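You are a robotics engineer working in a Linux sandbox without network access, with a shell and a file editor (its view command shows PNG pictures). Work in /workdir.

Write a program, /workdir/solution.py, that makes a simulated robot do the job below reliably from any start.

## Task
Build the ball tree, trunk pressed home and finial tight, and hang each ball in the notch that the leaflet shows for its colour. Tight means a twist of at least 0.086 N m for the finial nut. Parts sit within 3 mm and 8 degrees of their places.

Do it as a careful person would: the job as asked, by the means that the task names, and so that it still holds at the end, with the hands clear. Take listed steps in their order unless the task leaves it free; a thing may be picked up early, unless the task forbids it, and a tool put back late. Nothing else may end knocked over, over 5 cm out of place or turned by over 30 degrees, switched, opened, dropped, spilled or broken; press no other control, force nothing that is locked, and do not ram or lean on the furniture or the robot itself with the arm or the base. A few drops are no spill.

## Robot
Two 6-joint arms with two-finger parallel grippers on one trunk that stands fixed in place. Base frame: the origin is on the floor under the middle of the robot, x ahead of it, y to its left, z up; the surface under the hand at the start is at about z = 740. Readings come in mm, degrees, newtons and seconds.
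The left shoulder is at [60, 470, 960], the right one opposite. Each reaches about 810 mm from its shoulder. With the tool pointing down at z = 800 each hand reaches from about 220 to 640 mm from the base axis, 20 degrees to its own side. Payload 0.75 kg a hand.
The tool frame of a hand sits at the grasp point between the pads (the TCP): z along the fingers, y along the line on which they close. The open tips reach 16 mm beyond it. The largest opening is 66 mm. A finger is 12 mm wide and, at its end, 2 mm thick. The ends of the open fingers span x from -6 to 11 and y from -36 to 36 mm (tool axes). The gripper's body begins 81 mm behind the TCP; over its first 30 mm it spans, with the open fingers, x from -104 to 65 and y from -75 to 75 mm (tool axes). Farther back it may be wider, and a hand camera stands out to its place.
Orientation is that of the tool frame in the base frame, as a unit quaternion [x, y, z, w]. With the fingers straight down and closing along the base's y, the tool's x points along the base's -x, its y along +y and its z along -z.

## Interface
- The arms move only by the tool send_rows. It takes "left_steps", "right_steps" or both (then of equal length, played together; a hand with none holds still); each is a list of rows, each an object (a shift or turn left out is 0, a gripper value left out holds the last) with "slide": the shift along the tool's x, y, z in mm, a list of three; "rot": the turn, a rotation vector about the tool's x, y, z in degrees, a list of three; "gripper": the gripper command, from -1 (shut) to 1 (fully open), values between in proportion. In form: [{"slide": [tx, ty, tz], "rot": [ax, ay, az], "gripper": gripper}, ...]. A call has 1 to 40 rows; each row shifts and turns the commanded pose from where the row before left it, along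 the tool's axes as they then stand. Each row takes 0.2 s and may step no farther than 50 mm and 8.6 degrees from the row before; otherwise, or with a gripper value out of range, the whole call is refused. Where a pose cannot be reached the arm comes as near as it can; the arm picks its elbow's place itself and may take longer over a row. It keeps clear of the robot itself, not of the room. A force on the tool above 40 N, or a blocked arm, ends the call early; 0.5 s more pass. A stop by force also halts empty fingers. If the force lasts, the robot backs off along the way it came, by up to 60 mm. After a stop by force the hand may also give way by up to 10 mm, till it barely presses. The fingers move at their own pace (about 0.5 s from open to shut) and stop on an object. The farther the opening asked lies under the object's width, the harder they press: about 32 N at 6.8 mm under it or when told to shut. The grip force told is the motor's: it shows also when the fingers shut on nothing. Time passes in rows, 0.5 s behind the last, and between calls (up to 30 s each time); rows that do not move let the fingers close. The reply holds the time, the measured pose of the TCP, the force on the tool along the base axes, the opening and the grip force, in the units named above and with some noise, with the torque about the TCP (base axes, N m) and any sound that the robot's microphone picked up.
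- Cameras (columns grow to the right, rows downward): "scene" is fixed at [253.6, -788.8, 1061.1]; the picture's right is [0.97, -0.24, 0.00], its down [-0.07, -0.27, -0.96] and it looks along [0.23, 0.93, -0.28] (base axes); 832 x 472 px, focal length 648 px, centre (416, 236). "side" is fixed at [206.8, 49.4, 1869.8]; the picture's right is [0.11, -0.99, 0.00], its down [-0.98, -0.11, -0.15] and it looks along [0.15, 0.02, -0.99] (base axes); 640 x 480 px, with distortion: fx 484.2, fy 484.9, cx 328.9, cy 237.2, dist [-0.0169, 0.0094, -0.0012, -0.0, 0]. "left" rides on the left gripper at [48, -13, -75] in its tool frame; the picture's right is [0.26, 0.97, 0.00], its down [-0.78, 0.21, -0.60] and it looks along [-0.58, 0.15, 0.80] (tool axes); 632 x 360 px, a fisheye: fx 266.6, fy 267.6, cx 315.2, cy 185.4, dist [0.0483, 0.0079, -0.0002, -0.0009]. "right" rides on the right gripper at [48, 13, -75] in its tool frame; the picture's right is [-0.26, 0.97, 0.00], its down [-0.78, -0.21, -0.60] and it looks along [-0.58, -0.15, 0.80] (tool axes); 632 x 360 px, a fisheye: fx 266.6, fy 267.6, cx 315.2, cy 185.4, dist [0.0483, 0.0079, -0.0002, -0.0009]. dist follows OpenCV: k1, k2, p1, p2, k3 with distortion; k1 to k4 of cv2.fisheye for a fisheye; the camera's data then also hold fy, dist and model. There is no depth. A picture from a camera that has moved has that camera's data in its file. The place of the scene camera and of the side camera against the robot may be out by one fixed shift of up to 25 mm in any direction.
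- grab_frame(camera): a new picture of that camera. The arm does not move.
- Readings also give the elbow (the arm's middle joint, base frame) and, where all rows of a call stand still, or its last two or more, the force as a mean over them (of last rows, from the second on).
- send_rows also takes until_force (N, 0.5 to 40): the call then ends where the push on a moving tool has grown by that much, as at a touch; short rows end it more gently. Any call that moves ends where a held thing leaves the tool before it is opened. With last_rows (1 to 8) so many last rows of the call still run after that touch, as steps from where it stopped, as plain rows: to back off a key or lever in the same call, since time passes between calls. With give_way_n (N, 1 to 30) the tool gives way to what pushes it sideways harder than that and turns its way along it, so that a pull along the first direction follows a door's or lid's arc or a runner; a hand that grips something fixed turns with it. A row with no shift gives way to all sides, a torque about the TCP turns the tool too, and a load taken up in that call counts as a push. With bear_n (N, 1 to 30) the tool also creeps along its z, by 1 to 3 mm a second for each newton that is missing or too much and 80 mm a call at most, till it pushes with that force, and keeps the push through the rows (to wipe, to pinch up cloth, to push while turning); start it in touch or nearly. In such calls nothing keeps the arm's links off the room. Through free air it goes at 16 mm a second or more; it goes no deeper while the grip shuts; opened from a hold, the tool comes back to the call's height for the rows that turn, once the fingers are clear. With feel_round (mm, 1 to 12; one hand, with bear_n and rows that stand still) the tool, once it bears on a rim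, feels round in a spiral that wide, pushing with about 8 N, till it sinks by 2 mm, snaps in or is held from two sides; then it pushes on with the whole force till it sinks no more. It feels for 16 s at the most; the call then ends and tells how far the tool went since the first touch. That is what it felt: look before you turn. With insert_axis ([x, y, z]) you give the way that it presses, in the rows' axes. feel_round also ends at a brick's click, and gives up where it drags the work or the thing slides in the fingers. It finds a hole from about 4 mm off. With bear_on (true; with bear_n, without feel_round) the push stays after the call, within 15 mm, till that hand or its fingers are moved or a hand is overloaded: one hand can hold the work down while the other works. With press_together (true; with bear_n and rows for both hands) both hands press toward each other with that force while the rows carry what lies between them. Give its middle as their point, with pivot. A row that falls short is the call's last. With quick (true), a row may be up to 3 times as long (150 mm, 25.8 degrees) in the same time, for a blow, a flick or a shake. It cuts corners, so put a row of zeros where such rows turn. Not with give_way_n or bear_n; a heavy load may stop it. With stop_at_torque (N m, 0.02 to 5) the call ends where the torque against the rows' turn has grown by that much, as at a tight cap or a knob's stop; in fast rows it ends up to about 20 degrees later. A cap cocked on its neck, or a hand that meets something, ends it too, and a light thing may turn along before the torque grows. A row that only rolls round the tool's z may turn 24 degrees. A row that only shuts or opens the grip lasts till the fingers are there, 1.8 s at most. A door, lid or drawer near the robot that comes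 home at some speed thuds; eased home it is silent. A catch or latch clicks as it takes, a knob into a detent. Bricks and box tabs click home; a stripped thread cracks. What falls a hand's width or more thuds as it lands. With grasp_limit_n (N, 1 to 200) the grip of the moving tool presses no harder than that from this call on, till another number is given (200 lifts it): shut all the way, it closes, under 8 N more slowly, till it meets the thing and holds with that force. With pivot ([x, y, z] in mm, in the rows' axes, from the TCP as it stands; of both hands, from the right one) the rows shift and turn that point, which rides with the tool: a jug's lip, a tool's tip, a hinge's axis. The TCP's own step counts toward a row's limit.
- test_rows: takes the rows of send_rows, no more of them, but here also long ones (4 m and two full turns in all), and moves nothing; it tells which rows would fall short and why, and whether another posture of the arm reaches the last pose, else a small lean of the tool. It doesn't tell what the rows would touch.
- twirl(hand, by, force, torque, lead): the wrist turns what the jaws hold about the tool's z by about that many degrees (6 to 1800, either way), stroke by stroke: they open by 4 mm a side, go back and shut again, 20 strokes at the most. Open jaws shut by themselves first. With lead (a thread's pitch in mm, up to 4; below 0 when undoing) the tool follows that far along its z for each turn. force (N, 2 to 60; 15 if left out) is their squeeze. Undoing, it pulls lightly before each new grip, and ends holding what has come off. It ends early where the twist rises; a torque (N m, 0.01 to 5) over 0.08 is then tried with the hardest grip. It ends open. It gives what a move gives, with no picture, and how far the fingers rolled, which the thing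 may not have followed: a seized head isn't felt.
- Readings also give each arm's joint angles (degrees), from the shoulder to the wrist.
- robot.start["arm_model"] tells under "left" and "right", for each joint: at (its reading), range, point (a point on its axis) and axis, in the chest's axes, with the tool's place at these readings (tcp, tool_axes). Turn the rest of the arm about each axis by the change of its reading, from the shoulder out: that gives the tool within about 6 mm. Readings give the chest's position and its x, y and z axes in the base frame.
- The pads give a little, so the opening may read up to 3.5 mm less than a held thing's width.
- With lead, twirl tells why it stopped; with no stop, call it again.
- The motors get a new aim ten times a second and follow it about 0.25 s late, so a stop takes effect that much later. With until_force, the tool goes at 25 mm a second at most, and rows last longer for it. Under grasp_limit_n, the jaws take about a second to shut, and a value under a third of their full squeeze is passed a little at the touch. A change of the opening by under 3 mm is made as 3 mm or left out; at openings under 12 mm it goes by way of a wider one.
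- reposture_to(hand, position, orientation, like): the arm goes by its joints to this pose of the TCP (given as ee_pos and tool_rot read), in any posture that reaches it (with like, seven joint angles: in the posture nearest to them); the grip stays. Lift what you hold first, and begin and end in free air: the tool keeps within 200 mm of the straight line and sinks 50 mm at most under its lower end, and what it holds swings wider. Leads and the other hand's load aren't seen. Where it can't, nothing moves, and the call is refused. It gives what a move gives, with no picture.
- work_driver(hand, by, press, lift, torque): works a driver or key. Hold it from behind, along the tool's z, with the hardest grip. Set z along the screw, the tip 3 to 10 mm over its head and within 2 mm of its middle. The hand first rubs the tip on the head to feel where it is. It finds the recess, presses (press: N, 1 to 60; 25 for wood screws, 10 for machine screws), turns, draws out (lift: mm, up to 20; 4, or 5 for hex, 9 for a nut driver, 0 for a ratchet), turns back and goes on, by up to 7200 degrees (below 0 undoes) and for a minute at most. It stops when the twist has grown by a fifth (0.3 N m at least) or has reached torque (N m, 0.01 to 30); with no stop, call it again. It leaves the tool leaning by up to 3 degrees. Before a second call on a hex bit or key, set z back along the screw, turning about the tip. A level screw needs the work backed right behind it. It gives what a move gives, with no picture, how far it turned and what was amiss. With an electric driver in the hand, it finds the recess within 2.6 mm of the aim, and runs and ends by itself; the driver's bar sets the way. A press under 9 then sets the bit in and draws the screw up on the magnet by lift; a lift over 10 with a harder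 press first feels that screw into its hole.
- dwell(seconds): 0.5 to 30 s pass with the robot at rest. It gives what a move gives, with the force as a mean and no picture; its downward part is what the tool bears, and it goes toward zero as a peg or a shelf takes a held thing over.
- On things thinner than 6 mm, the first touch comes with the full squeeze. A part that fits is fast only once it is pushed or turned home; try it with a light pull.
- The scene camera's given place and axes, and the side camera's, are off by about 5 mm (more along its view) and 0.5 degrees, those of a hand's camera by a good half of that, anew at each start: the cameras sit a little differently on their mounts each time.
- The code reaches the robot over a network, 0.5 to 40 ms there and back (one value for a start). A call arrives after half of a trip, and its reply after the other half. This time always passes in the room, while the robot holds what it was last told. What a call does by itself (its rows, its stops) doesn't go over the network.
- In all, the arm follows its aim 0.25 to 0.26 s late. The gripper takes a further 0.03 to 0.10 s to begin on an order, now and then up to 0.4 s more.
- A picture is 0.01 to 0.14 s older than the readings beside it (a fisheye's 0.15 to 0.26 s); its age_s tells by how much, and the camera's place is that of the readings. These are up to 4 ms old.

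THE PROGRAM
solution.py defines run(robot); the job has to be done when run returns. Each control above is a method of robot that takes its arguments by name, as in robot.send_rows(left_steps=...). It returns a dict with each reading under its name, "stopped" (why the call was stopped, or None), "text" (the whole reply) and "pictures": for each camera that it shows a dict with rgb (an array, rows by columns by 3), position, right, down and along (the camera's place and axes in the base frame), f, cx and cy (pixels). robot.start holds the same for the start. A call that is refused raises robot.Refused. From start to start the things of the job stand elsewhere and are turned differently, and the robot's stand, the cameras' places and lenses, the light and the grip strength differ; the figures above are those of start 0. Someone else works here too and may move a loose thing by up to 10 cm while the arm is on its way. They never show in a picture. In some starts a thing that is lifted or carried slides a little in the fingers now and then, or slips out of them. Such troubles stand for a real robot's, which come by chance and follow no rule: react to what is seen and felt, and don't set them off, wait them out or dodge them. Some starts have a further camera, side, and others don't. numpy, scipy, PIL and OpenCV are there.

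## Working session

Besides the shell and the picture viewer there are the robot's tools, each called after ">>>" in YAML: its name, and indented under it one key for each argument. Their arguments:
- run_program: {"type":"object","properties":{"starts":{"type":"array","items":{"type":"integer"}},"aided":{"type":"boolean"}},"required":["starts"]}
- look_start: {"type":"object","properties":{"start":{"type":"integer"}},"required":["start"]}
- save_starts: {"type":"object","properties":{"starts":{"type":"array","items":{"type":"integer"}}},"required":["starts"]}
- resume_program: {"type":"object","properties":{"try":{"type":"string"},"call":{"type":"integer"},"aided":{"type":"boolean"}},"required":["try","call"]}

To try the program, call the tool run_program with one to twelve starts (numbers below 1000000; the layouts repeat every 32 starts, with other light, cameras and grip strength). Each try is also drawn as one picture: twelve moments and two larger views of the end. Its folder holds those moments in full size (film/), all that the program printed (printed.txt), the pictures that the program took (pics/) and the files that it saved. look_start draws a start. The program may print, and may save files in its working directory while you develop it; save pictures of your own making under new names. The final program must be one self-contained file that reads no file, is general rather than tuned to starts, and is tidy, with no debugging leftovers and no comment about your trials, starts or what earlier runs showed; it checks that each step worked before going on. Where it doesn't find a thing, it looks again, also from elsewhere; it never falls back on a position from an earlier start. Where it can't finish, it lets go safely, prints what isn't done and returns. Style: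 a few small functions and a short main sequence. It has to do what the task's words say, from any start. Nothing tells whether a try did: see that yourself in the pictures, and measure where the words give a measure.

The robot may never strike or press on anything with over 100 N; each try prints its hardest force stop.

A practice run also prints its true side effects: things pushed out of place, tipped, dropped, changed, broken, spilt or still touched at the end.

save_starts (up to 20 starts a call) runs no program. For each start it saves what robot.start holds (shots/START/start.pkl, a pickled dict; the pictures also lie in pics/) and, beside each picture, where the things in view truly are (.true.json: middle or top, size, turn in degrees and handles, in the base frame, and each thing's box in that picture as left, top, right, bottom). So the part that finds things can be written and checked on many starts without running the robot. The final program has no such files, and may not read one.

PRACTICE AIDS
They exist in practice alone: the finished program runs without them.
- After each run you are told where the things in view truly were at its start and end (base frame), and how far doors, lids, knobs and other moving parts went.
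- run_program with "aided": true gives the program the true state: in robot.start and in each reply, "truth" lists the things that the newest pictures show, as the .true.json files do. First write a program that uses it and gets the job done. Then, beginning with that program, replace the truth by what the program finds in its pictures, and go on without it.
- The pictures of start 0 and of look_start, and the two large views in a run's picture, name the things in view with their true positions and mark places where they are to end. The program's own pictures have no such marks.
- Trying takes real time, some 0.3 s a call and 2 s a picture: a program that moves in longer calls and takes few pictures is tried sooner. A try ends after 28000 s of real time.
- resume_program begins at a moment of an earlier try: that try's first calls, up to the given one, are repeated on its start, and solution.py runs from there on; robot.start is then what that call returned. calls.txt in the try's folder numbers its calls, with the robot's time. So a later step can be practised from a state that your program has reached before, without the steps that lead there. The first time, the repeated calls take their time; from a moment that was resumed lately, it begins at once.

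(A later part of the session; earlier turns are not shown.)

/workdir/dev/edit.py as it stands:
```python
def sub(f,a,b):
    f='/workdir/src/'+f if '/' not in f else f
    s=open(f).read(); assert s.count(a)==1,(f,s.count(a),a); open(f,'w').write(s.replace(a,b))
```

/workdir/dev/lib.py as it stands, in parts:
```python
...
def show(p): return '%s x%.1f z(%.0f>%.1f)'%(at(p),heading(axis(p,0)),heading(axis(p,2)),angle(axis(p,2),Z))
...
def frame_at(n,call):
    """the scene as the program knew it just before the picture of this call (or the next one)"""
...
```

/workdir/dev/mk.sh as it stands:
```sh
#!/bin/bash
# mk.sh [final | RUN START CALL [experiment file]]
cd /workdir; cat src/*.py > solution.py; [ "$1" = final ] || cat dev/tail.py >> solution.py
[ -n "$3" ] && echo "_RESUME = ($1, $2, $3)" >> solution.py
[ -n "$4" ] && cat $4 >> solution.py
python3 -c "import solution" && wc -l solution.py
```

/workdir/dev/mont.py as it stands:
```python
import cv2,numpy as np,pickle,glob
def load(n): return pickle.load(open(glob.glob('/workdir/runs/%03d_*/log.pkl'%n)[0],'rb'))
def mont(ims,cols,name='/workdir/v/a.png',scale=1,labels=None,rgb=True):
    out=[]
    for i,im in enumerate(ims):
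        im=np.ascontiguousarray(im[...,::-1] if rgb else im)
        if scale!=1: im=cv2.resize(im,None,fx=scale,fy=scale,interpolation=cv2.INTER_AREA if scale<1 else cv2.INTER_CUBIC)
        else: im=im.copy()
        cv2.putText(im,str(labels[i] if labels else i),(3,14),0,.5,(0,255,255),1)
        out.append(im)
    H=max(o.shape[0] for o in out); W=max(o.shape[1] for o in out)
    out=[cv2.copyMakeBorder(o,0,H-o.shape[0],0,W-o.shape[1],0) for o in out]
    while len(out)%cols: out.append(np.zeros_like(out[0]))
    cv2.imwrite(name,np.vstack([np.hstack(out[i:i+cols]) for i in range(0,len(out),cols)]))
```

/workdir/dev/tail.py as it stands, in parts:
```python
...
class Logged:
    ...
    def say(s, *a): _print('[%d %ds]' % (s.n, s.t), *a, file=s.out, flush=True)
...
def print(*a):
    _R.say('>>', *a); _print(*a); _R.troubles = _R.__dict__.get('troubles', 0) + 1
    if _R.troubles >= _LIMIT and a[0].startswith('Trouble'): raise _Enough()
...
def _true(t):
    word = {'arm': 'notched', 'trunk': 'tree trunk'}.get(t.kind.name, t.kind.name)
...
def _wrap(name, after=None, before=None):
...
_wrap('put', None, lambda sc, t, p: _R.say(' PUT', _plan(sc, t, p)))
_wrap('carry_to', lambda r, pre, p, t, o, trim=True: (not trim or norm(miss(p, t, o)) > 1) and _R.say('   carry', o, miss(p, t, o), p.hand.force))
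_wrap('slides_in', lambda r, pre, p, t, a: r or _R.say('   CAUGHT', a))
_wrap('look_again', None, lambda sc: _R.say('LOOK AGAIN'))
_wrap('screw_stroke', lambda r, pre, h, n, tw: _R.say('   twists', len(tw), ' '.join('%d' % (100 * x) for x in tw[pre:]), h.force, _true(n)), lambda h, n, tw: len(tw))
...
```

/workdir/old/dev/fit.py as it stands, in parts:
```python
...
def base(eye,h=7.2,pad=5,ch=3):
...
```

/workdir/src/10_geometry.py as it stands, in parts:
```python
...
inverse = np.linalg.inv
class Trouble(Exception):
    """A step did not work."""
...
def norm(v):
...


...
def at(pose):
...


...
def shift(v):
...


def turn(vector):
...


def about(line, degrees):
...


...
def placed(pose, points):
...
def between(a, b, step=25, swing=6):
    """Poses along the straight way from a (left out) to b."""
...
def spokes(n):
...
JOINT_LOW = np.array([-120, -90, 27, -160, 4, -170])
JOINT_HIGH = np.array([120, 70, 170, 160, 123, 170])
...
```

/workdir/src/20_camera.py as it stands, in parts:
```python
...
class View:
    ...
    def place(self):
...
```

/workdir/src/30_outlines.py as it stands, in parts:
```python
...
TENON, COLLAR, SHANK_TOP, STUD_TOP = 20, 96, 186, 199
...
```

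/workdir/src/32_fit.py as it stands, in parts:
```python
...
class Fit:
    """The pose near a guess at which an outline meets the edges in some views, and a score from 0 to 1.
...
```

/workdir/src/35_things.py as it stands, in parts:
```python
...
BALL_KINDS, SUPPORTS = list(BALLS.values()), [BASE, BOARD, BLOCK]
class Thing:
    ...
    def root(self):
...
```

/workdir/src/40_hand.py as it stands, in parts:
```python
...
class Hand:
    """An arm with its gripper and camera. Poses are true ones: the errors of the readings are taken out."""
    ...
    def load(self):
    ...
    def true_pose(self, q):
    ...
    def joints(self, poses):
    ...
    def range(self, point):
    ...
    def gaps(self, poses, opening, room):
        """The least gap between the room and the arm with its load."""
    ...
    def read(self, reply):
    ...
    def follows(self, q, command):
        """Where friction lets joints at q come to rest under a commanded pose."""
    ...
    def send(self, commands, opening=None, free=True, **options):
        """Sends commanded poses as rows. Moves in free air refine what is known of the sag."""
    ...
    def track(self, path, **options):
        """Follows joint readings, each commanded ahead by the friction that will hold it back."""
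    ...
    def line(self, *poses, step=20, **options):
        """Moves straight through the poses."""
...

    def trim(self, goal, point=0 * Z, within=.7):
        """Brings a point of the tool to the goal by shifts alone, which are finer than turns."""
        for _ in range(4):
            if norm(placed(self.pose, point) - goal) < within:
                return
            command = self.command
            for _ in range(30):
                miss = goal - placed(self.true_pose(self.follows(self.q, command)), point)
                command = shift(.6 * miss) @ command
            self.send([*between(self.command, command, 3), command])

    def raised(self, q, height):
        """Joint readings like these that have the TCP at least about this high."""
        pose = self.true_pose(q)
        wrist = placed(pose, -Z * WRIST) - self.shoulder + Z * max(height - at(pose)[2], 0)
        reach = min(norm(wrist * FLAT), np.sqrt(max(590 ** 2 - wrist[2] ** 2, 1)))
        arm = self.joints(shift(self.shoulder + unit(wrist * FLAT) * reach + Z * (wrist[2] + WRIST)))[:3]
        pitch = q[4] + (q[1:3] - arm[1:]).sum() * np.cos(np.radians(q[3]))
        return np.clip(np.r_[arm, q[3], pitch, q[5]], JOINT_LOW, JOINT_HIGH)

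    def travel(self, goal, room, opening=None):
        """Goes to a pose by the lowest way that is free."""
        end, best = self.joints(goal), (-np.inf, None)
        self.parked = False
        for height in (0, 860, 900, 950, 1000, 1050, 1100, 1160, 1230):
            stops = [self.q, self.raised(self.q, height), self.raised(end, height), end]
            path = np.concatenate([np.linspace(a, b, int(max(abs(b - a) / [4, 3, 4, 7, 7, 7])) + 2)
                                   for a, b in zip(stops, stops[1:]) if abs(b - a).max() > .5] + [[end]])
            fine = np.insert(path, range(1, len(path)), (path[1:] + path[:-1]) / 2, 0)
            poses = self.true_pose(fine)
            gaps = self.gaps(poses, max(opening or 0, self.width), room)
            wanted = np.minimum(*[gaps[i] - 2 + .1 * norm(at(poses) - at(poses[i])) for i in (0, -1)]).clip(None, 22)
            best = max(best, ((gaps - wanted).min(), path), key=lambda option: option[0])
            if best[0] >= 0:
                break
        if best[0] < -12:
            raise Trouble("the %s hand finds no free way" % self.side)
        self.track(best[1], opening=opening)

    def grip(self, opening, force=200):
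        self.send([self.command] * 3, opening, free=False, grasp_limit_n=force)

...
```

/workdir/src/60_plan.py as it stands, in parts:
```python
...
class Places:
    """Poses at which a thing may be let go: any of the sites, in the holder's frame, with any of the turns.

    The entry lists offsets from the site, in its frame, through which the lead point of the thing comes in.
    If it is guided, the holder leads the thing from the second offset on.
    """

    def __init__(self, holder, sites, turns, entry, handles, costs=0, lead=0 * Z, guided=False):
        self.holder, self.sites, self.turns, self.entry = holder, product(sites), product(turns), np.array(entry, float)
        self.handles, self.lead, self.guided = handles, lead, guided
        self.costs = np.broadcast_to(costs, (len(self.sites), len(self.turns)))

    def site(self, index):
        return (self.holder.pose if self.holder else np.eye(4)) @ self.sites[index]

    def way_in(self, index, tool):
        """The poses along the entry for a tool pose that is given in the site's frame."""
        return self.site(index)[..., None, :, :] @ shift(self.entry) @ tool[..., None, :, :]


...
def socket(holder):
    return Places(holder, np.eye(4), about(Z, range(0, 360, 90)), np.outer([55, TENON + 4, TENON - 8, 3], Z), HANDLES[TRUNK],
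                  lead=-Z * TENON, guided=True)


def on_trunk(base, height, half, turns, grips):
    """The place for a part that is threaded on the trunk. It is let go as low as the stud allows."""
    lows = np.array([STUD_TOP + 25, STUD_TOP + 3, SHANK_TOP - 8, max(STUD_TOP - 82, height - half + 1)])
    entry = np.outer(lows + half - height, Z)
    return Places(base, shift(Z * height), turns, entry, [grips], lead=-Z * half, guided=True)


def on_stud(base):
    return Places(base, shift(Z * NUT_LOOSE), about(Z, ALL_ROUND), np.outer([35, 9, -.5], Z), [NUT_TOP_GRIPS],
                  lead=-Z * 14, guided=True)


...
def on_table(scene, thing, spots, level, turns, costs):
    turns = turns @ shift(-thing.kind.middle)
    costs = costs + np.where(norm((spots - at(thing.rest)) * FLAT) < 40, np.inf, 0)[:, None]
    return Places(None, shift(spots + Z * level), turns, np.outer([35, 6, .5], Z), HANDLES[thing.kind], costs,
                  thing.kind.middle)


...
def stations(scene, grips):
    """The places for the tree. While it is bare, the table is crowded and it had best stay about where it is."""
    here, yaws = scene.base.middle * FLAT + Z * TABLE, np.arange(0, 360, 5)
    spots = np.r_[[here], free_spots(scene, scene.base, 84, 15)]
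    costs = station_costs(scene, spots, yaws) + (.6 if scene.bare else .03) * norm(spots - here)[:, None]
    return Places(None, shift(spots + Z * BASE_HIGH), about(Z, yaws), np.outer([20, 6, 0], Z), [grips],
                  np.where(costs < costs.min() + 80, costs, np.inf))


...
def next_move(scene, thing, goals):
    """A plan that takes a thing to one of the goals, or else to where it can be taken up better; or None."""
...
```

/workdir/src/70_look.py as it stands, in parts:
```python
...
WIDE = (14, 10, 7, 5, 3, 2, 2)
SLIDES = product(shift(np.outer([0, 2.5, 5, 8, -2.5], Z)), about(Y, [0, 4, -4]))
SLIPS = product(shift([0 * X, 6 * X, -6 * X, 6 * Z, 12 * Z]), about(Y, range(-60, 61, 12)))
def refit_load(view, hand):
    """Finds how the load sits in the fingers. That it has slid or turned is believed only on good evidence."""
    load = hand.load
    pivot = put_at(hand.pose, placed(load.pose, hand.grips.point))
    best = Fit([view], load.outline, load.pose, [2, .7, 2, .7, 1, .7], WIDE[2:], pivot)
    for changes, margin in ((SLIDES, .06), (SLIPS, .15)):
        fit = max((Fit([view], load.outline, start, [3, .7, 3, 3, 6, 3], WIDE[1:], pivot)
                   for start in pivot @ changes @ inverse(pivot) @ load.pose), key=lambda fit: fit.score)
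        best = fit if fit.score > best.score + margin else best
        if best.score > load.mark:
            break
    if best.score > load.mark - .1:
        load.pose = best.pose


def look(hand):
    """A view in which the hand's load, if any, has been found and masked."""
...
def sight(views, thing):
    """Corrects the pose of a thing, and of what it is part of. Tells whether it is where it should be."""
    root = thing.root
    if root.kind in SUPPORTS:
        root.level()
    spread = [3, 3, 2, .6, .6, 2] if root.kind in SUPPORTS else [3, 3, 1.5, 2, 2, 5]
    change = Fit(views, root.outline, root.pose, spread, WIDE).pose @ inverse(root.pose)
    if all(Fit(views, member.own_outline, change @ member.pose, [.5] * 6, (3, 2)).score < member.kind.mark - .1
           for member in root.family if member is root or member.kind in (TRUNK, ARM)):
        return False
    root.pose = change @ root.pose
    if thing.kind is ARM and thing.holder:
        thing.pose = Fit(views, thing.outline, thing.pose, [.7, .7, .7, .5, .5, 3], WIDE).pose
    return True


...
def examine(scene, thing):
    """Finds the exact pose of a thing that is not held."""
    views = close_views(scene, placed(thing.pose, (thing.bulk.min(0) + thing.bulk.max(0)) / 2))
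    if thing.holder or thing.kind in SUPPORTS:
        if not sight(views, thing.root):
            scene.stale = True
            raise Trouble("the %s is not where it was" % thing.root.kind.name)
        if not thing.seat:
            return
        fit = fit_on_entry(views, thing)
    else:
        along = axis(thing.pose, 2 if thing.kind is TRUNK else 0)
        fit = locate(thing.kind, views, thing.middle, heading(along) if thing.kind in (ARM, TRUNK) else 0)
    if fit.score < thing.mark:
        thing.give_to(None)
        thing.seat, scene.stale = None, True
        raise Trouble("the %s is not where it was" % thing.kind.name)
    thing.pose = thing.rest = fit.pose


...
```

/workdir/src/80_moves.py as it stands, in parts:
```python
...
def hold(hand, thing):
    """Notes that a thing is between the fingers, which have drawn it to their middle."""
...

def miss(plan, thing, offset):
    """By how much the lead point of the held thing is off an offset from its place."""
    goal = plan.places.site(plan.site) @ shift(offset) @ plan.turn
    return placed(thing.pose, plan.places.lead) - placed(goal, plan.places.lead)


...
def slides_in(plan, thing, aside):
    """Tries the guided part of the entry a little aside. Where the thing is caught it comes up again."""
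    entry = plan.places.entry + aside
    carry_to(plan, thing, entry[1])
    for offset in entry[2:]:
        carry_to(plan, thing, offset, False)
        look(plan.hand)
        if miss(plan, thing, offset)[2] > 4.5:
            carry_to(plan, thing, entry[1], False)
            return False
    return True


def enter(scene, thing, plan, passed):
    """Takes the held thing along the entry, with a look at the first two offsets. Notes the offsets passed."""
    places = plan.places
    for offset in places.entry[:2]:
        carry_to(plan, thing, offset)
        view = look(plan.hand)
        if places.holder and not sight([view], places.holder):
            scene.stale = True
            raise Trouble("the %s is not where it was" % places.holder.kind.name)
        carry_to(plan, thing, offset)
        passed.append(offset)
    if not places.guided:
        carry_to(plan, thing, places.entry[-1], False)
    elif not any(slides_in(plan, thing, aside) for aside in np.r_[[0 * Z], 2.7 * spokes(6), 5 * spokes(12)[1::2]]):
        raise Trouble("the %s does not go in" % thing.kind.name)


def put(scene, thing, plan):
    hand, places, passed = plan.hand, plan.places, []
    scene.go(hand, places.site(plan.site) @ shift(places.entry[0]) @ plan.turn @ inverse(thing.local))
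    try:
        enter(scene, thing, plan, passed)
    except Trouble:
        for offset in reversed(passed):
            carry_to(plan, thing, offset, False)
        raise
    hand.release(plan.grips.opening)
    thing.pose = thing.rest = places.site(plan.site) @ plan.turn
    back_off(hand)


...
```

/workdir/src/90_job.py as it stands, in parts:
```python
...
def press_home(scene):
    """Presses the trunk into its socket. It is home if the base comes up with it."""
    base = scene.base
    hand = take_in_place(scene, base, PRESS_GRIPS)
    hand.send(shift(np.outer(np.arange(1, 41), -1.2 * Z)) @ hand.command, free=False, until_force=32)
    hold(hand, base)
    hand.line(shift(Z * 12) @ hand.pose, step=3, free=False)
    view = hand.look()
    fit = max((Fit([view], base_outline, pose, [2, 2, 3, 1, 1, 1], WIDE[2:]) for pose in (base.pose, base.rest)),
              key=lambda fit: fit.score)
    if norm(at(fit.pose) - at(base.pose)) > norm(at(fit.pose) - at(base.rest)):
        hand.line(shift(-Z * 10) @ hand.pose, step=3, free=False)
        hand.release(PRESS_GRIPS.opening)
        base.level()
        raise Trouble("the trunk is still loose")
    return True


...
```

>>> resume_program:
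  try: "027_start0"
  call: 307
  aided: true

```text
start 0: the program ran to its end; ended at 701 s after 219 calls; force stops 0; side effects: bt bead1 is still touched; picture: runs/030_start0/film.png
truly, at the start (base frame, mm): tree base middle [445.0, 133.0, 754.0], turned 52.0 degrees; notched arm middle [550.0, 317.0, 747.0], turned -4.0 degrees; green bead middle [358.0, 599.0, 756.0], turned 0.0 degrees; red ball middle [347.0, -317.0, 759.0], turned -9.0 degrees; red ball middle [592.0, -234.0, 782.0], turned 126.0 degrees; cream ball middle [530.0, 30.0, 758.0], turned 6.0 degrees; cream ball middle [318.0, -234.0, 757.0], turned -145.0 degrees; notched arm middle [493.0, 376.0, 747.0], turned 0.0 degrees; green bead middle [443.0, 467.0, 756.0], turned 140.0 degrees; blue ball middle [443.0, -19.0, 782.0], turned -77.0 degrees; blue ball middle [606.0, 5.0, 782.0], turned 157.0 degrees; yellow ball middle [722.0, 119.0, 782.0], turned -9.0 degrees; yellow ball middle [643.0, -120.0, 782.0], turned -139.0 degrees; tree trunk middle [582.0, 536.0, 856.0], turned -104.0 degrees; finial nut middle [337.0, 286.0, 753.0], turned -167.0 degrees; ball board middle [463.0, -112.0, 750.0], turned -92.0 degrees
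truly, at the end (base frame, mm): tree base middle [439.0, 150.0, 754.0], turned 90.0 degrees; notched arm middle [440.0, 150.0, 871.0], turned 0.0 degrees; green bead middle [358.0, 599.0, 756.0], turned 0.0 degrees; red ball middle [347.0, -317.0, 759.0], turned -9.0 degrees; red ball middle [592.0, -234.0, 782.0], turned 126.0 degrees; cream ball middle [530.0, 30.0, 758.0], turned 6.0 degrees; cream ball middle [318.0, -234.0, 757.0], turned -145.0 degrees; notched arm middle [493.0, 376.0, 747.0], turned 0.0 degrees; green bead middle [439.0, 150.0, 894.0], turned 90.0 degrees; blue ball middle [443.0, -19.0, 782.0], turned -77.0 degrees; blue ball middle [606.0, 5.0, 782.0], turned 157.0 degrees; yellow ball middle [722.0, 119.0, 782.0], turned -9.0 degrees; yellow ball middle [643.0, -120.0, 782.0], turned -139.0 degrees; tree trunk middle [439.0, 150.0, 858.0], turned -90.0 degrees; finial nut middle [337.0, 286.0, 753.0], turned -167.0 degrees; ball board middle [463.0, -112.0, 750.0], turned -92.0 degrees
Not done: the left hand stopped: stopped in row 2 (left hand): it sank and bears again, or is held from two sides; the commanded pose is now the measured one.
```

```bash
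cd /workdir && grep -v "carry" runs/030*/out.txt | cut -c1-520
```

```text
[307 0s] TRIAL loop [0 0 0]
[312 490s]    load 0.73 max0.73/16 [-0.2 -0.3 -0.2] 0.2deg w38.5 true-8-4-1 y90 t1
[312 490s]    sight base 0.45/0.8 0.94/0.7 [-0.1  0.   0.2] 0.0deg 
[327 503s]  -0.0,-0.5,202.8:3 0.2,-0.5,200.1:2 -0.2,-0.2,197.5:2 -0.6,0.1,197.4:2 -0.2,0.1,195.5:3 0.0,0.2,192.0:3 -0.1,0.1,189.9:2 -0.1,-0.2,187.5:2 -0.6,0.2,184.4:2 0.0,0.3,182.1:2 -0.4,0.3,178.9:2 -0.2,0.1,176.7:3 -0.1,0.2,173.0:2
[327 503s] true-7-4-0 y89 t1 true-6-3-0 y-90 t0
[327 503s] TRIAL loop [0 0 0]
[334 510s]    load 0.72 max0.77/16 [-0.3 -0.1 -0. ] 0.2deg w38.5 true-7-4-0 y90 t1
[334 510s]    sight base 0.44/0.8 0.92/0.7 [-0.   0.  -0.1] 0.1deg 
[352 525s]  0.9,-0.7,203.6:2 -0.0,0.1,198.8:1 -0.3,-0.2,196.3:1 -0.2,-0.2,194.2:1 0.1,0.3,191.9:1 0.4,0.2,189.7:2 -0.2,0.6,186.2:1 -0.4,-0.1,183.0:2 -0.2,-0.2,180.4:2 -0.2,-0.1,178.8:2 0.2,-0.3,177.8:3 0.2,-0.4,176.6:3 -0.2,0.1,172.3:1
[352 525s] true-7-3-0 y89 t1 true-6-3-0 y-90 t0
[352 525s] TRIAL loop [1.5 0.  0. ]
[359 532s]    load 0.70 max0.75/16 [0.5 0.1 0.2] 0.2deg w38.5 true-7-4-0 y90 t1
[359 532s]    sight base 0.45/0.8 0.91/0.7 [-0.1  0.1  0. ] 0.0deg 
[382 550s]  0.2,-0.3,204.0:1 0.6,-0.2,203.7:3 -0.2,0.5,199.7:2 -0.4,0.4,195.8:1 -0.4,0.3,192.0:2 0.3,-0.2,190.9:2 -0.3,0.0,188.2:2 -0.1,-0.2,185.7:2 0.2,-0.3,184.7:5 0.2,-0.3,184.5:7 0.0,-0.4,184.3:8 -0.0,-0.7,184.2:8 -0.2,-0.8,184.0:10 -0.3,-0.8,183.9:12 -0.3,-0.9,183.8:14 -0.2,-0.9,183.7:14 -0.1,-0.9,183.5:15 0.0,-1.1,183.3:18 0.0,-1.3,183.2:19 -0.6,-1.7,175.6:14
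[382 550s] true-7-4+1 y89 t9 true-6-3-0 y-90 t0
[382 550s] TRIAL loop [0.  1.5 0. ]
[389 557s]    load 0.43 max0.67/16 [-0.   0.3 -1.5] 8.8deg w38.2 true-7-4-0 y90 t10
[389 557s]    sight base 0.46/0.9 0.94/0.7 [-0.2  2.2  0.3] 0.9deg 
[406 572s]  0.6,-0.2,204.3:2 -0.2,-0.6,201.8:2 -0.1,-0.1,200.0:2 -0.1,0.2,197.3:1 0.6,-0.3,195.5:1 0.2,-0.0,193.7:2 0.1,0.3,190.3:2 0.2,-0.3,189.3:2 0.1,-0.3,187.6:1 -0.7,0.3,184.2:2 -0.5,-0.7,181.2:1 -0.6,-0.3,178.2:1 -0.2,-0.5,176.0:2 -0.2,-0.6,174.4:2
[406 572s] true-7-3-1 y90 t0 true-6-3-0 y-90 t0
[406 572s] TRIAL loop [-1.5  0.   0. ]
[413 579s]    load 0.72 max0.73/16 [ 0.  -0.4  0.1] 0.1deg w38.2 true-7-4-1 y90 t2
[413 579s]    sight base 0.46/0.9 0.83/0.7 [-0.1 -0.4 -0.3] 0.2deg 
[434 596s]  0.2,-0.4,204.2:1 0.4,-0.1,202.0:2 0.3,-0.3,200.4:2 -0.0,0.0,198.3:2 0.6,-0.5,197.9:1 0.1,-0.1,195.3:1 0.1,0.1,192.6:1 -0.7,0.8,189.4:1 -0.4,0.2,186.2:2 0.7,-0.4,184.3:5 0.7,-0.4,184.3:6 0.9,-0.4,184.1:7 1.0,-0.3,184.0:10 1.3,-0.2,183.8:10 0.9,0.6,179.1:3 0.7,0.7,174.8:3
[434 596s] true-6-4-0 y90 t1 true-6-3-0 y-90 t0
[434 596s] TRIAL loop [ 0.  -1.5  0. ]
[440 602s]    load 0.70 max0.73/16 [-0.3 -0.   0.2] 0.3deg w38.2 true-7-3-1 y90 t1
[440 602s]    sight base 0.45/0.8 0.83/0.7 [0.1 0.  0. ] 0.1deg 
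[461 618s]  -0.0,-0.3,204.5:2 0.2,-0.4,203.2:2 -0.8,0.1,198.9:1 0.3,-0.3,197.7:1 0.2,0.5,195.7:1 0.7,0.3,193.9:1 0.3,0.6,191.1:2 0.5,0.0,190.0:2 -0.4,0.1,186.9:2 0.4,-0.6,185.3:6 0.5,-0.6,185.1:9 0.7,-0.5,184.8:10 1.0,-1.1,184.0:11 1.2,-1.2,183.6:13 1.2,-1.4,183.4:14 1.2,-1.6,183.2:15 1.0,-1.3,182.9:16 0.8,-0.5,176.1:12 0.9,-0.2,175.3:15
[461 618s] true-7-4+0 y90 t9 true-5-3-0 y-90 t0
[461 618s] TRIAL feel [0 0 0]
[469 627s]    load 0.43 max0.82/16 [-0.3  0.2 -0.9] 10.2deg w37.8 true-8-4+0 y90 t9
[469 627s]    sight base 0.48/0.8 0.81/0.6 [ 0.1  1.7 -0.3] 0.8deg 
[485 640s]  0.6,-0.2,204.0:2 -0.1,0.4,201.5:0 -0.1,0.4,199.3:-0 -0.3,0.2,196.1:1 -0.1,-0.6,194.3:0 -0.7,-0.2,191.6:1 0.2,-0.3,189.6:1 0.1,-0.3,186.8:2 0.0,-0.1,184.7:2 0.0,0.2,182.3:2 0.2,-0.2,180.4:3 0.2,-0.3,179.6:2 -0.2,-0.0,176.8:2 -0.7,-0.1,175.3:3
[485 640s] true-7-3-1 y90 t2 true-6-3+0 y-89 t0
[485 640s] TRIAL feel [1.5 0.  0. ]
[493 647s]    load 0.87 max0.87/16 [-0.2 -0.2  0.3] 0.3deg w37.8 true-7-3-0 y90 t1
[493 647s]    sight base 0.48/0.7 0.80/0.4 [-0.2 -0.5  0.5] 0.1deg 
[504 656s]  -0.4,-0.4,202.7:2 -0.8,-0.4,199.3:2 0.2,-0.6,197.6:2 -0.1,-0.2,195.7:2 -0.5,0.3,193.1:1 0.7,0.2,191.1:3 0.7,0.4,189.2:2 -0.0,0.6,186.2:2 0.3,0.2,184.7:6
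[505 669s] feel 12.300000000000068 [ -1.5  -1.  108.9] [-0.5 -1.2 11.1] ['left_grip_width: 37.6']
[505 669s] true-6-3+1 y89 t0 true-6-3-0 y-89 t0
[505 669s] TRIAL feel [ 0.  -1.5  0. ]
[513 679s]    load 0.83 max0.92/16 [ 0.2  0.  -0.5] 1.5deg w37.6 true-7-4-0 y91 t2
[513 679s]    sight base 0.49/0.7 0.81/0.4 [-7.9  6.7 -0.1] 1.2deg 
[525 689s]  0.7,0.1,204.1:1 0.5,0.5,201.9:1 1.1,-0.2,201.1:1 0.1,-0.0,198.7:0 0.1,-0.1,196.3:1 -0.7,-0.3,193.4:2 -0.2,-0.9,191.6:3 -0.7,-0.4,189.2:2 0.2,-0.6,186.9:2 0.9,-0.3,184.8:5 1.3,0.1,184.3:8
[526 701s] STOP stopped in row 2 (left hand): it sank and bears again, or is held from two sides; the commanded pose is now the measured one [-0.1, -0.2, 2.1] [1.0, -1.2, -0.8]
[526 701s] >> Not done: the left hand stopped: stopped in row 2 (left hand): it sank and bears again, or is held from two sides; the commanded pose is now the measured one.
[526 701s] END cpu3
```

```bash
cd /workdir && sed -n '/PRESS_HOME/,/BRING arm/p' runs/027_start27/out.txt | cut -c1-130 | head -24; sed -n '/BRING finial/,$p' runs/027_start18/out.txt | head -12 | cut -c1-150; cat > /tmp/a.py <<'E'
import sys; sys.path.insert(0,'/workdir/dev')
from lib import *
sc,v=frame_at((27,18),516); h=sc.hands[0]; t=h.load; print(show(h.pose),h.q)
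p=next_move(sc,t,[on_stud(sc.base)]); goal=p.places.site(p.site)@shift(p.places.entry[0])@p.turn@inverse(t.local); print(show(goal),h.joints(goal))
room=sc.room(); end=h.joints(goal)
for height in (0,860,950,1050,1160):
    stops=[h.q,h.raised(h.q,height),h.raised(end,height),end]
    path=np.concatenate([np.linspace(a,b,8) for a,b in zip(stops,stops[1:])]); P=h.true_pose(path)
    print(height,h.gaps(P,h.width,room).round(),at(P)[[7,15]])
E
python3 /tmp/a.py
```

```text
[144 279s] PRESS_HOME  cpu39
[147 286s]    sight base 0.64/0.9 0.92/0.8 [ 0.1 -0.1 -0.3] 0.5deg 
[158 306s] SOUND snap
[163 312s] >> Trouble: the trunk is still loose.
[165 315s] PRESS_HOME  cpu39
[168 318s]    sight base 0.65/0.9 0.92/0.8 [ 0.8 -0.7  1.7] 0.5deg 
[181 339s] MOVE_TREE  cpu39
[181 339s]  PUT base left PRESS_GRIPS cost140 lean2>3 to table [450. 190. 768.] x-5 z(0>0)
[187 346s]    load 0.63 max0.67/16 [2.8 3.4 0.5] 2.1deg w9.0 true+2-5-2 y-2 t1
[197 357s]    load 0.65 max0.69/16 [ 0.2 -0.2  0.2] 0.4deg w9.0 true+1-5-2 y-2 t0
[202 362s]    carry [0. 0. 6.] [-0.8  0.5 -0.6] [-6.9  5.6 -9.9]
[203 363s]    carry [0. 0. 0.] [ 1.8 -0.5  2.2] [-0.1 -1.2 -6.9]
[205 366s] BRING arm cpu41
[493 746s] BRING finial cpu62
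[499 763s]    locate finial 0.96 [306.5 581.  753.8] x164 z(-17>98)
[499 763s]   examined finial true+0-3-0 y-18 t98
[499 763s]  PICK finial left NUT_GRIPS cost33 lean15>15 to table [360.  730.  753.8] x-46 z(133>98)
[502 772s]    sight finial 1.00/1.0 1.00/1.0 [-0.7  0.2  0.8] 1.6deg 
[516 788s]    load 0.93 max0.93/16 [-1.2  0.3 -1.6] 0.2deg w25.7 true+1-3-1 y-68 t98
[516 788s]   picked true+1-3-1 y-68 t98
[516 788s]  PUT finial left NUT_GRIPS cost21 lean14>14 to table [360.  460.  754.6] x102 z(-79>98)
[516 788s] >> Trouble: the left hand finds no free way.
[516 788s]  PUT finial left NUT_GRIPS cost21 lean14>14 to table [360.  460.  754.6] x102 z(-79>98)
[516 788s] >> Trouble: the left hand finds no free way.
[516 788s]  PUT finial left NUT_GRIPS cost21 lean14>14 to table [360.  460.  754.6] x102 z(-79>98)
[307.6 584.1 796.9] x160.9 z(-19>166.1) [ 33.6   6.4 144.3 -32.   22.9  75. ]
[360.2 459.3 798.4] x100.9 z(-81>166.0) [  8.2  12.9 132.6 -27.4  36.  103.4]
0 [10. 10. 10. 10. 10. 10. 10. 10. 10. -6.  2. 18. 24. 13. 19. 25. 25. 25. 25. 25. 25. 25. 25. 25.] [[307.6 584.1 796.9]
 [360.2 459.3 798.4]]
860 [10. 13. 19. 25. 25. 25. 25. 25. 25. 25. 25. 25. 14.  5.  7. 20. 20. 15. 12. 11. 11. 14. 19. 25.] [[326.6 573.1 866.7]
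 [366.8 448.  863.5]]
950 [10. 19. 25. 25. 25. 25. 25. 25. 25. 25. 25. 25. 25. 25. 25. 25. 25. 25. 25. 25. 15.  8. 11. 25.] [[345.3 560.  966.6]
 [373.3 435.5 958.5]]
1050 [10. 25. 25. 25. 25. 25. 25. 25. 25. 25. 25. 25. 25. 25. 25. 25. 25. 25. 25. 25. 25. 12.  4. 25.] [[ 355.6  550.9 1074.2]
 [ 376.7  428.6 1061.7]]
1160 [10. 25. 25. 25. 25. 25. 25. 25. 25. 25. 25. 25. 25. 25. 25. 25. 25. 25. 25. 25. 25. 15. -4. 25.] [[ 359.7  547.8 1187.5]
 [ 378.7  429.3 1171.6]]
```

```bash
cd /workdir && python3 - <<'E'
import sys,re; sys.path.insert(0,'dev')
from edit import sub
s=open('src/40_hand.py').read()
a=s.index('    def trim(self'); b=s.index('    def raised(self')
s=s[:a]+'''    def nudge(self, goal, point):
        """Moves a point of the tool toward a goal near by, by a shift alone, which is finer than a turn."""
        command = self.command
        for _ in range(30):
            miss = goal - placed(self.true_pose(self.follows(self.q, command)), point)
            command = shift(.6 * miss) @ command
        self.send(between(self.command, command, 4))

    def trim(self, goal, point=0 * Z):
        for _ in range(4):
            if norm(placed(self.pose, point) - goal) > 1:
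                self.nudge(goal, point)

    def sink(self, goal, point, pace):
        """Lowers a point of the tool plumb to the goal, or until it is stopped. Returns the height that is left."""
        heights, sag = [placed(self.pose, point)[2] - goal[2]], self.sag.copy()
        while heights[-1] > .7:
            if len(heights) > 4 and heights[-5] - heights[-1] < 1.5:
                self.sag = sag
                break
            self.nudge(goal + Z * max(heights[-1] - pace, 0), point)
            heights.append(placed(self.pose, point)[2] - goal[2])
        return heights[-1]

'''+s[b:]
a=s.index('    def travel(self'); b=s.index('    def grip(self')
s=s[:a]+'''    def judge(self, stops, opening, room):
        """A path through these joint readings, and by how much it comes closer to the room than it should."""
        path = np.concatenate([np.linspace(a, b, int(max(abs(b - a) / [4, 3, 4, 7, 7, 7])) + 2)
                               for a, b in zip(stops, stops[1:]) if abs(b - a).max() > .5] + [stops[-1:]])
        poses = self.true_pose(np.insert(path, range(1, len(path)), (path[1:] + path[:-1]) / 2, 0))
        gaps = self.gaps(poses, opening, room)
        wanted = np.minimum(*[gaps[i] - 2 + .1 * norm(at(poses) - at(poses[i])) for i in (0, -1)]).clip(None, 22)
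        return (wanted - gaps).max(), path, stops

    def travel(self, goal, room, opening=None):
        """Goes to a pose by the lowest way that is free. If none is, the best one is bent at random until it is."""
        end, best, random = self.joints(goal), (np.inf,), np.random.default_rng(0)
        self.parked = False
        for height in [0, 860, 900, 950, 1000, 1050, 1100, 1160, 1230] + 200 * [None]:
            if height is None:
                bends = np.clip(best[2][1:3] + random.normal(0, 7, (2, 6)), JOINT_LOW, JOINT_HIGH)
            else:
                bends = self.raised(self.q, height), self.raised(end, height)
            way = self.judge(np.array([self.q, *bends, end]), max(opening or 0, self.width), room)
            best = min(best, way, key=lambda option: option[0])
            if best[0] < (4 if height is None else 0):
                break
        if best[0] > 14:
            raise Trouble("the %s hand finds no free way" % self.side)
        self.track(best[1], opening=opening)

'''+s[b:]
open('src/40_hand.py','w').write(s)

s=open('src/80_moves.py').read()
a=s.index('def miss(plan'); b=s.index('def put(scene')
s=s[:a]+'''def lead_point(plan, offset):
    """Where the lead point of a thing is at an offset from its place."""
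    return placed(plan.places.site(plan.site) @ shift(offset) @ plan.turn, plan.places.lead)


def carry_to(plan, thing, offset):
    """Moves the held thing straight to an offset from its place."""
    plan.hand.line(plan.places.site(plan.site) @ shift(offset) @ plan.turn @ inverse(thing.local), step=8)
    plan.hand.trim(lead_point(plan, offset), placed(thing.local, plan.places.lead))


def line_up(scene, thing, plan, offset):
    """Moves the held thing to an offset from its place, and corrects that by a look."""
    holder = plan.places.holder
    carry_to(plan, thing, offset)
    view = look(plan.hand)
    if holder and not sight([view], holder):
        scene.stale = True
        raise Trouble("the %s is not where it was" % holder.kind.name)
    carry_to(plan, thing, offset)


def sinks_in(plan, thing):
    """Lowers the held thing along the last of its entry. Tells whether it was not caught on the way."""
    lead = placed(thing.local, plan.places.lead)
    return all(plan.hand.sink(lead_point(plan, offset), lead, pace) < plan.places.leeway
               for offset, pace in zip(plan.places.entry[2:], (2.5, 9)))


ASIDES = np.r_[[np.eye(4)] * 2, about(Z, [4, -4]), shift(1.3 * spokes(4)), shift(2.6 * spokes(8)[1::2])]


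def enter(scene, thing, plan, passed):
    """Takes the held thing along the entry, a little aside if it is caught. Notes the offsets passed."""
    for offset in plan.places.entry[:2]:
        line_up(scene, thing, plan, offset)
        passed.append(offset)
    for k, aside in enumerate(ASIDES):
        attempt = plan._replace(turn=aside @ plan.turn)
        if k:
            line_up(scene, thing, attempt, plan.places.entry[1])
        if sinks_in(attempt, thing):
            return
    raise Trouble("the %s does not go in" % thing.kind.name)


'''+s[b:]
s=s.replace('carry_to(plan, thing, offset, False)','carry_to(plan, thing, offset)')
open('src/80_moves.py','w').write(s)

sub('60_plan.py','''    If it is guided, the holder leads the thing from the second offset on.
''','''    From the second offset on it sinks, and it may meet something only within the leeway of an offset.
''')
sub('60_plan.py','costs=0, lead=0 * Z, guided=False):','costs=0, lead=0 * Z, leeway=8):')
sub('60_plan.py','self.handles, self.lead, self.guided = handles, lead, guided','self.handles, self.lead, self.leeway = handles, lead, leeway')
s=open('src/60_plan.py').read().replace('guided=True','leeway=3'); open('src/60_plan.py','w').write(s)
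sub('60_plan.py','np.outer([55, TENON + 4, TENON - 8, 3], Z)','np.outer([55, TENON + 7, TENON - 8, 3], Z)')
sub('60_plan.py','[STUD_TOP + 25, STUD_TOP + 3, SHANK_TOP - 8,','[STUD_TOP + 25, STUD_TOP + 7, SHANK_TOP - 10,')
sub('60_plan.py','np.outer([35, 9, -.5], Z)','np.outer([35, 13, -1], Z)')
sub('60_plan.py','np.outer([20, 6, 0], Z)','np.outer([20, 9, -2], Z)')
sub('60_plan.py','np.outer([35, 6, .5], Z)','np.outer([35, 8, -.5], Z)')

sub('70_look.py','''    for changes, margin in ((SLIDES, .06), (SLIPS, .15)):
        fit = max((Fit([view], load.outline, start, [3, .7, 3, 3, 6, 3], WIDE[1:], pivot)
                   for start in pivot @ changes @ inverse(pivot) @ load.pose), key=lambda fit: fit.score)
        best = fit if fit.score > best.score + margin else best
''','''    for changes, margin in ((SLIDES, .06), (SLIPS, .15)):
        fits = [Fit([view], load.outline, start, [3, .7, 3, 3, 6, 3], WIDE[1:], pivot)
                for start in pivot @ changes @ inverse(pivot) @ load.pose]
        best = max([best] + [fit for fit in fits if fit.score > best.score + margin and fit.good.sum() > best.good.sum()],
                   key=lambda fit: fit.score)
''')
sub('70_look.py','''    spread = [3, 3, 2, .6, .6, 2] if root.kind in SUPPORTS else [3, 3, 1.5, 2, 2, 5]
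''','''    spread = [3, 3, 2, .6, .6, 2] if root.kind in SUPPORTS else [3, 3, 1.5, 2, 2, 5]
''')
sub('70_look.py','''    if thing.holder or thing.kind in SUPPORTS:
        if not sight''','''    if thing.holder or thing.parts:
        if not sight''')
sub('90_job.py','''    hand.send(shift(np.outer(np.arange(1, 41), -1.2 * Z)) @ hand.command, free=False, until_force=32)
    hold(hand, base)
    hand.line(shift(Z * 12) @ hand.pose, step=3, free=False)
    view = hand.look()
    fit = max((Fit([view], base_outline, pose, [2, 2, 3, 1, 1, 1], WIDE[2:]) for pose in (base.pose, base.rest)),
              key=lambda fit: fit.score)
    if norm(at(fit.pose) - at(base.pose)) > norm(at(fit.pose) - at(base.rest)):
        hand.line(shift(-Z * 10) @ hand.pose, step=3, free=False)
''','''    start = hand.pose
    hold(hand, base)
    hand.send(shift(np.outer(np.arange(1, 41), -1.2 * Z)) @ hand.command, free=False, until_force=32)
    hand.line(shift(Z * 10) @ start, step=3)
    hand.trim(at(start) + Z * 10)
    view = hand.look()
    fit = max((Fit([view], base_outline, shift(Z * lift) @ base.rest, [2, 2, 3, 1, 1, 1], WIDE[2:]) for lift in (0, 7, 13)),
              key=lambda fit: fit.score)
    if at(fit.pose)[2] < at(base.rest)[2] + 5:
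        hand.sink(at(start), 0 * Z, 2.5)
''')
T='/workdir/dev/tail.py'
s=open(T).read()
a=s.index("_wrap('carry_to'"); b=s.index("_wrap('look_again'")
s=s[:a]+'''_sink = Hand.sink
def _sk(self, goal, point, pace):
    n = _R.n; r = _sink(self, goal, point, pace); _R.say('   sink', placed(self.pose, point) - goal, 'n%d' % (_R.n - n), self.force); return r
Hand.sink = _sk
_wrap('sinks_in', lambda r, pre, p, t: r or _R.say('   CAUGHT', _true(t), _true(_R.scene.trunk)))
'''+s[b:]
open(T,'w').write(s)
E
grep -n "examine(scene, base)\|examine(scene" src/*.py; dev/mk.sh
```

```text
src/70_look.py:78:def examine(scene, thing):
src/80_moves.py:149:            examine(scene, other)
src/80_moves.py:163:            examine(scene, thing)
src/90_job.py:41:            examine(scene, base)
src/90_job.py:90:    persist(scene, lambda: examine(scene, base) or True)
1918 solution.py
```

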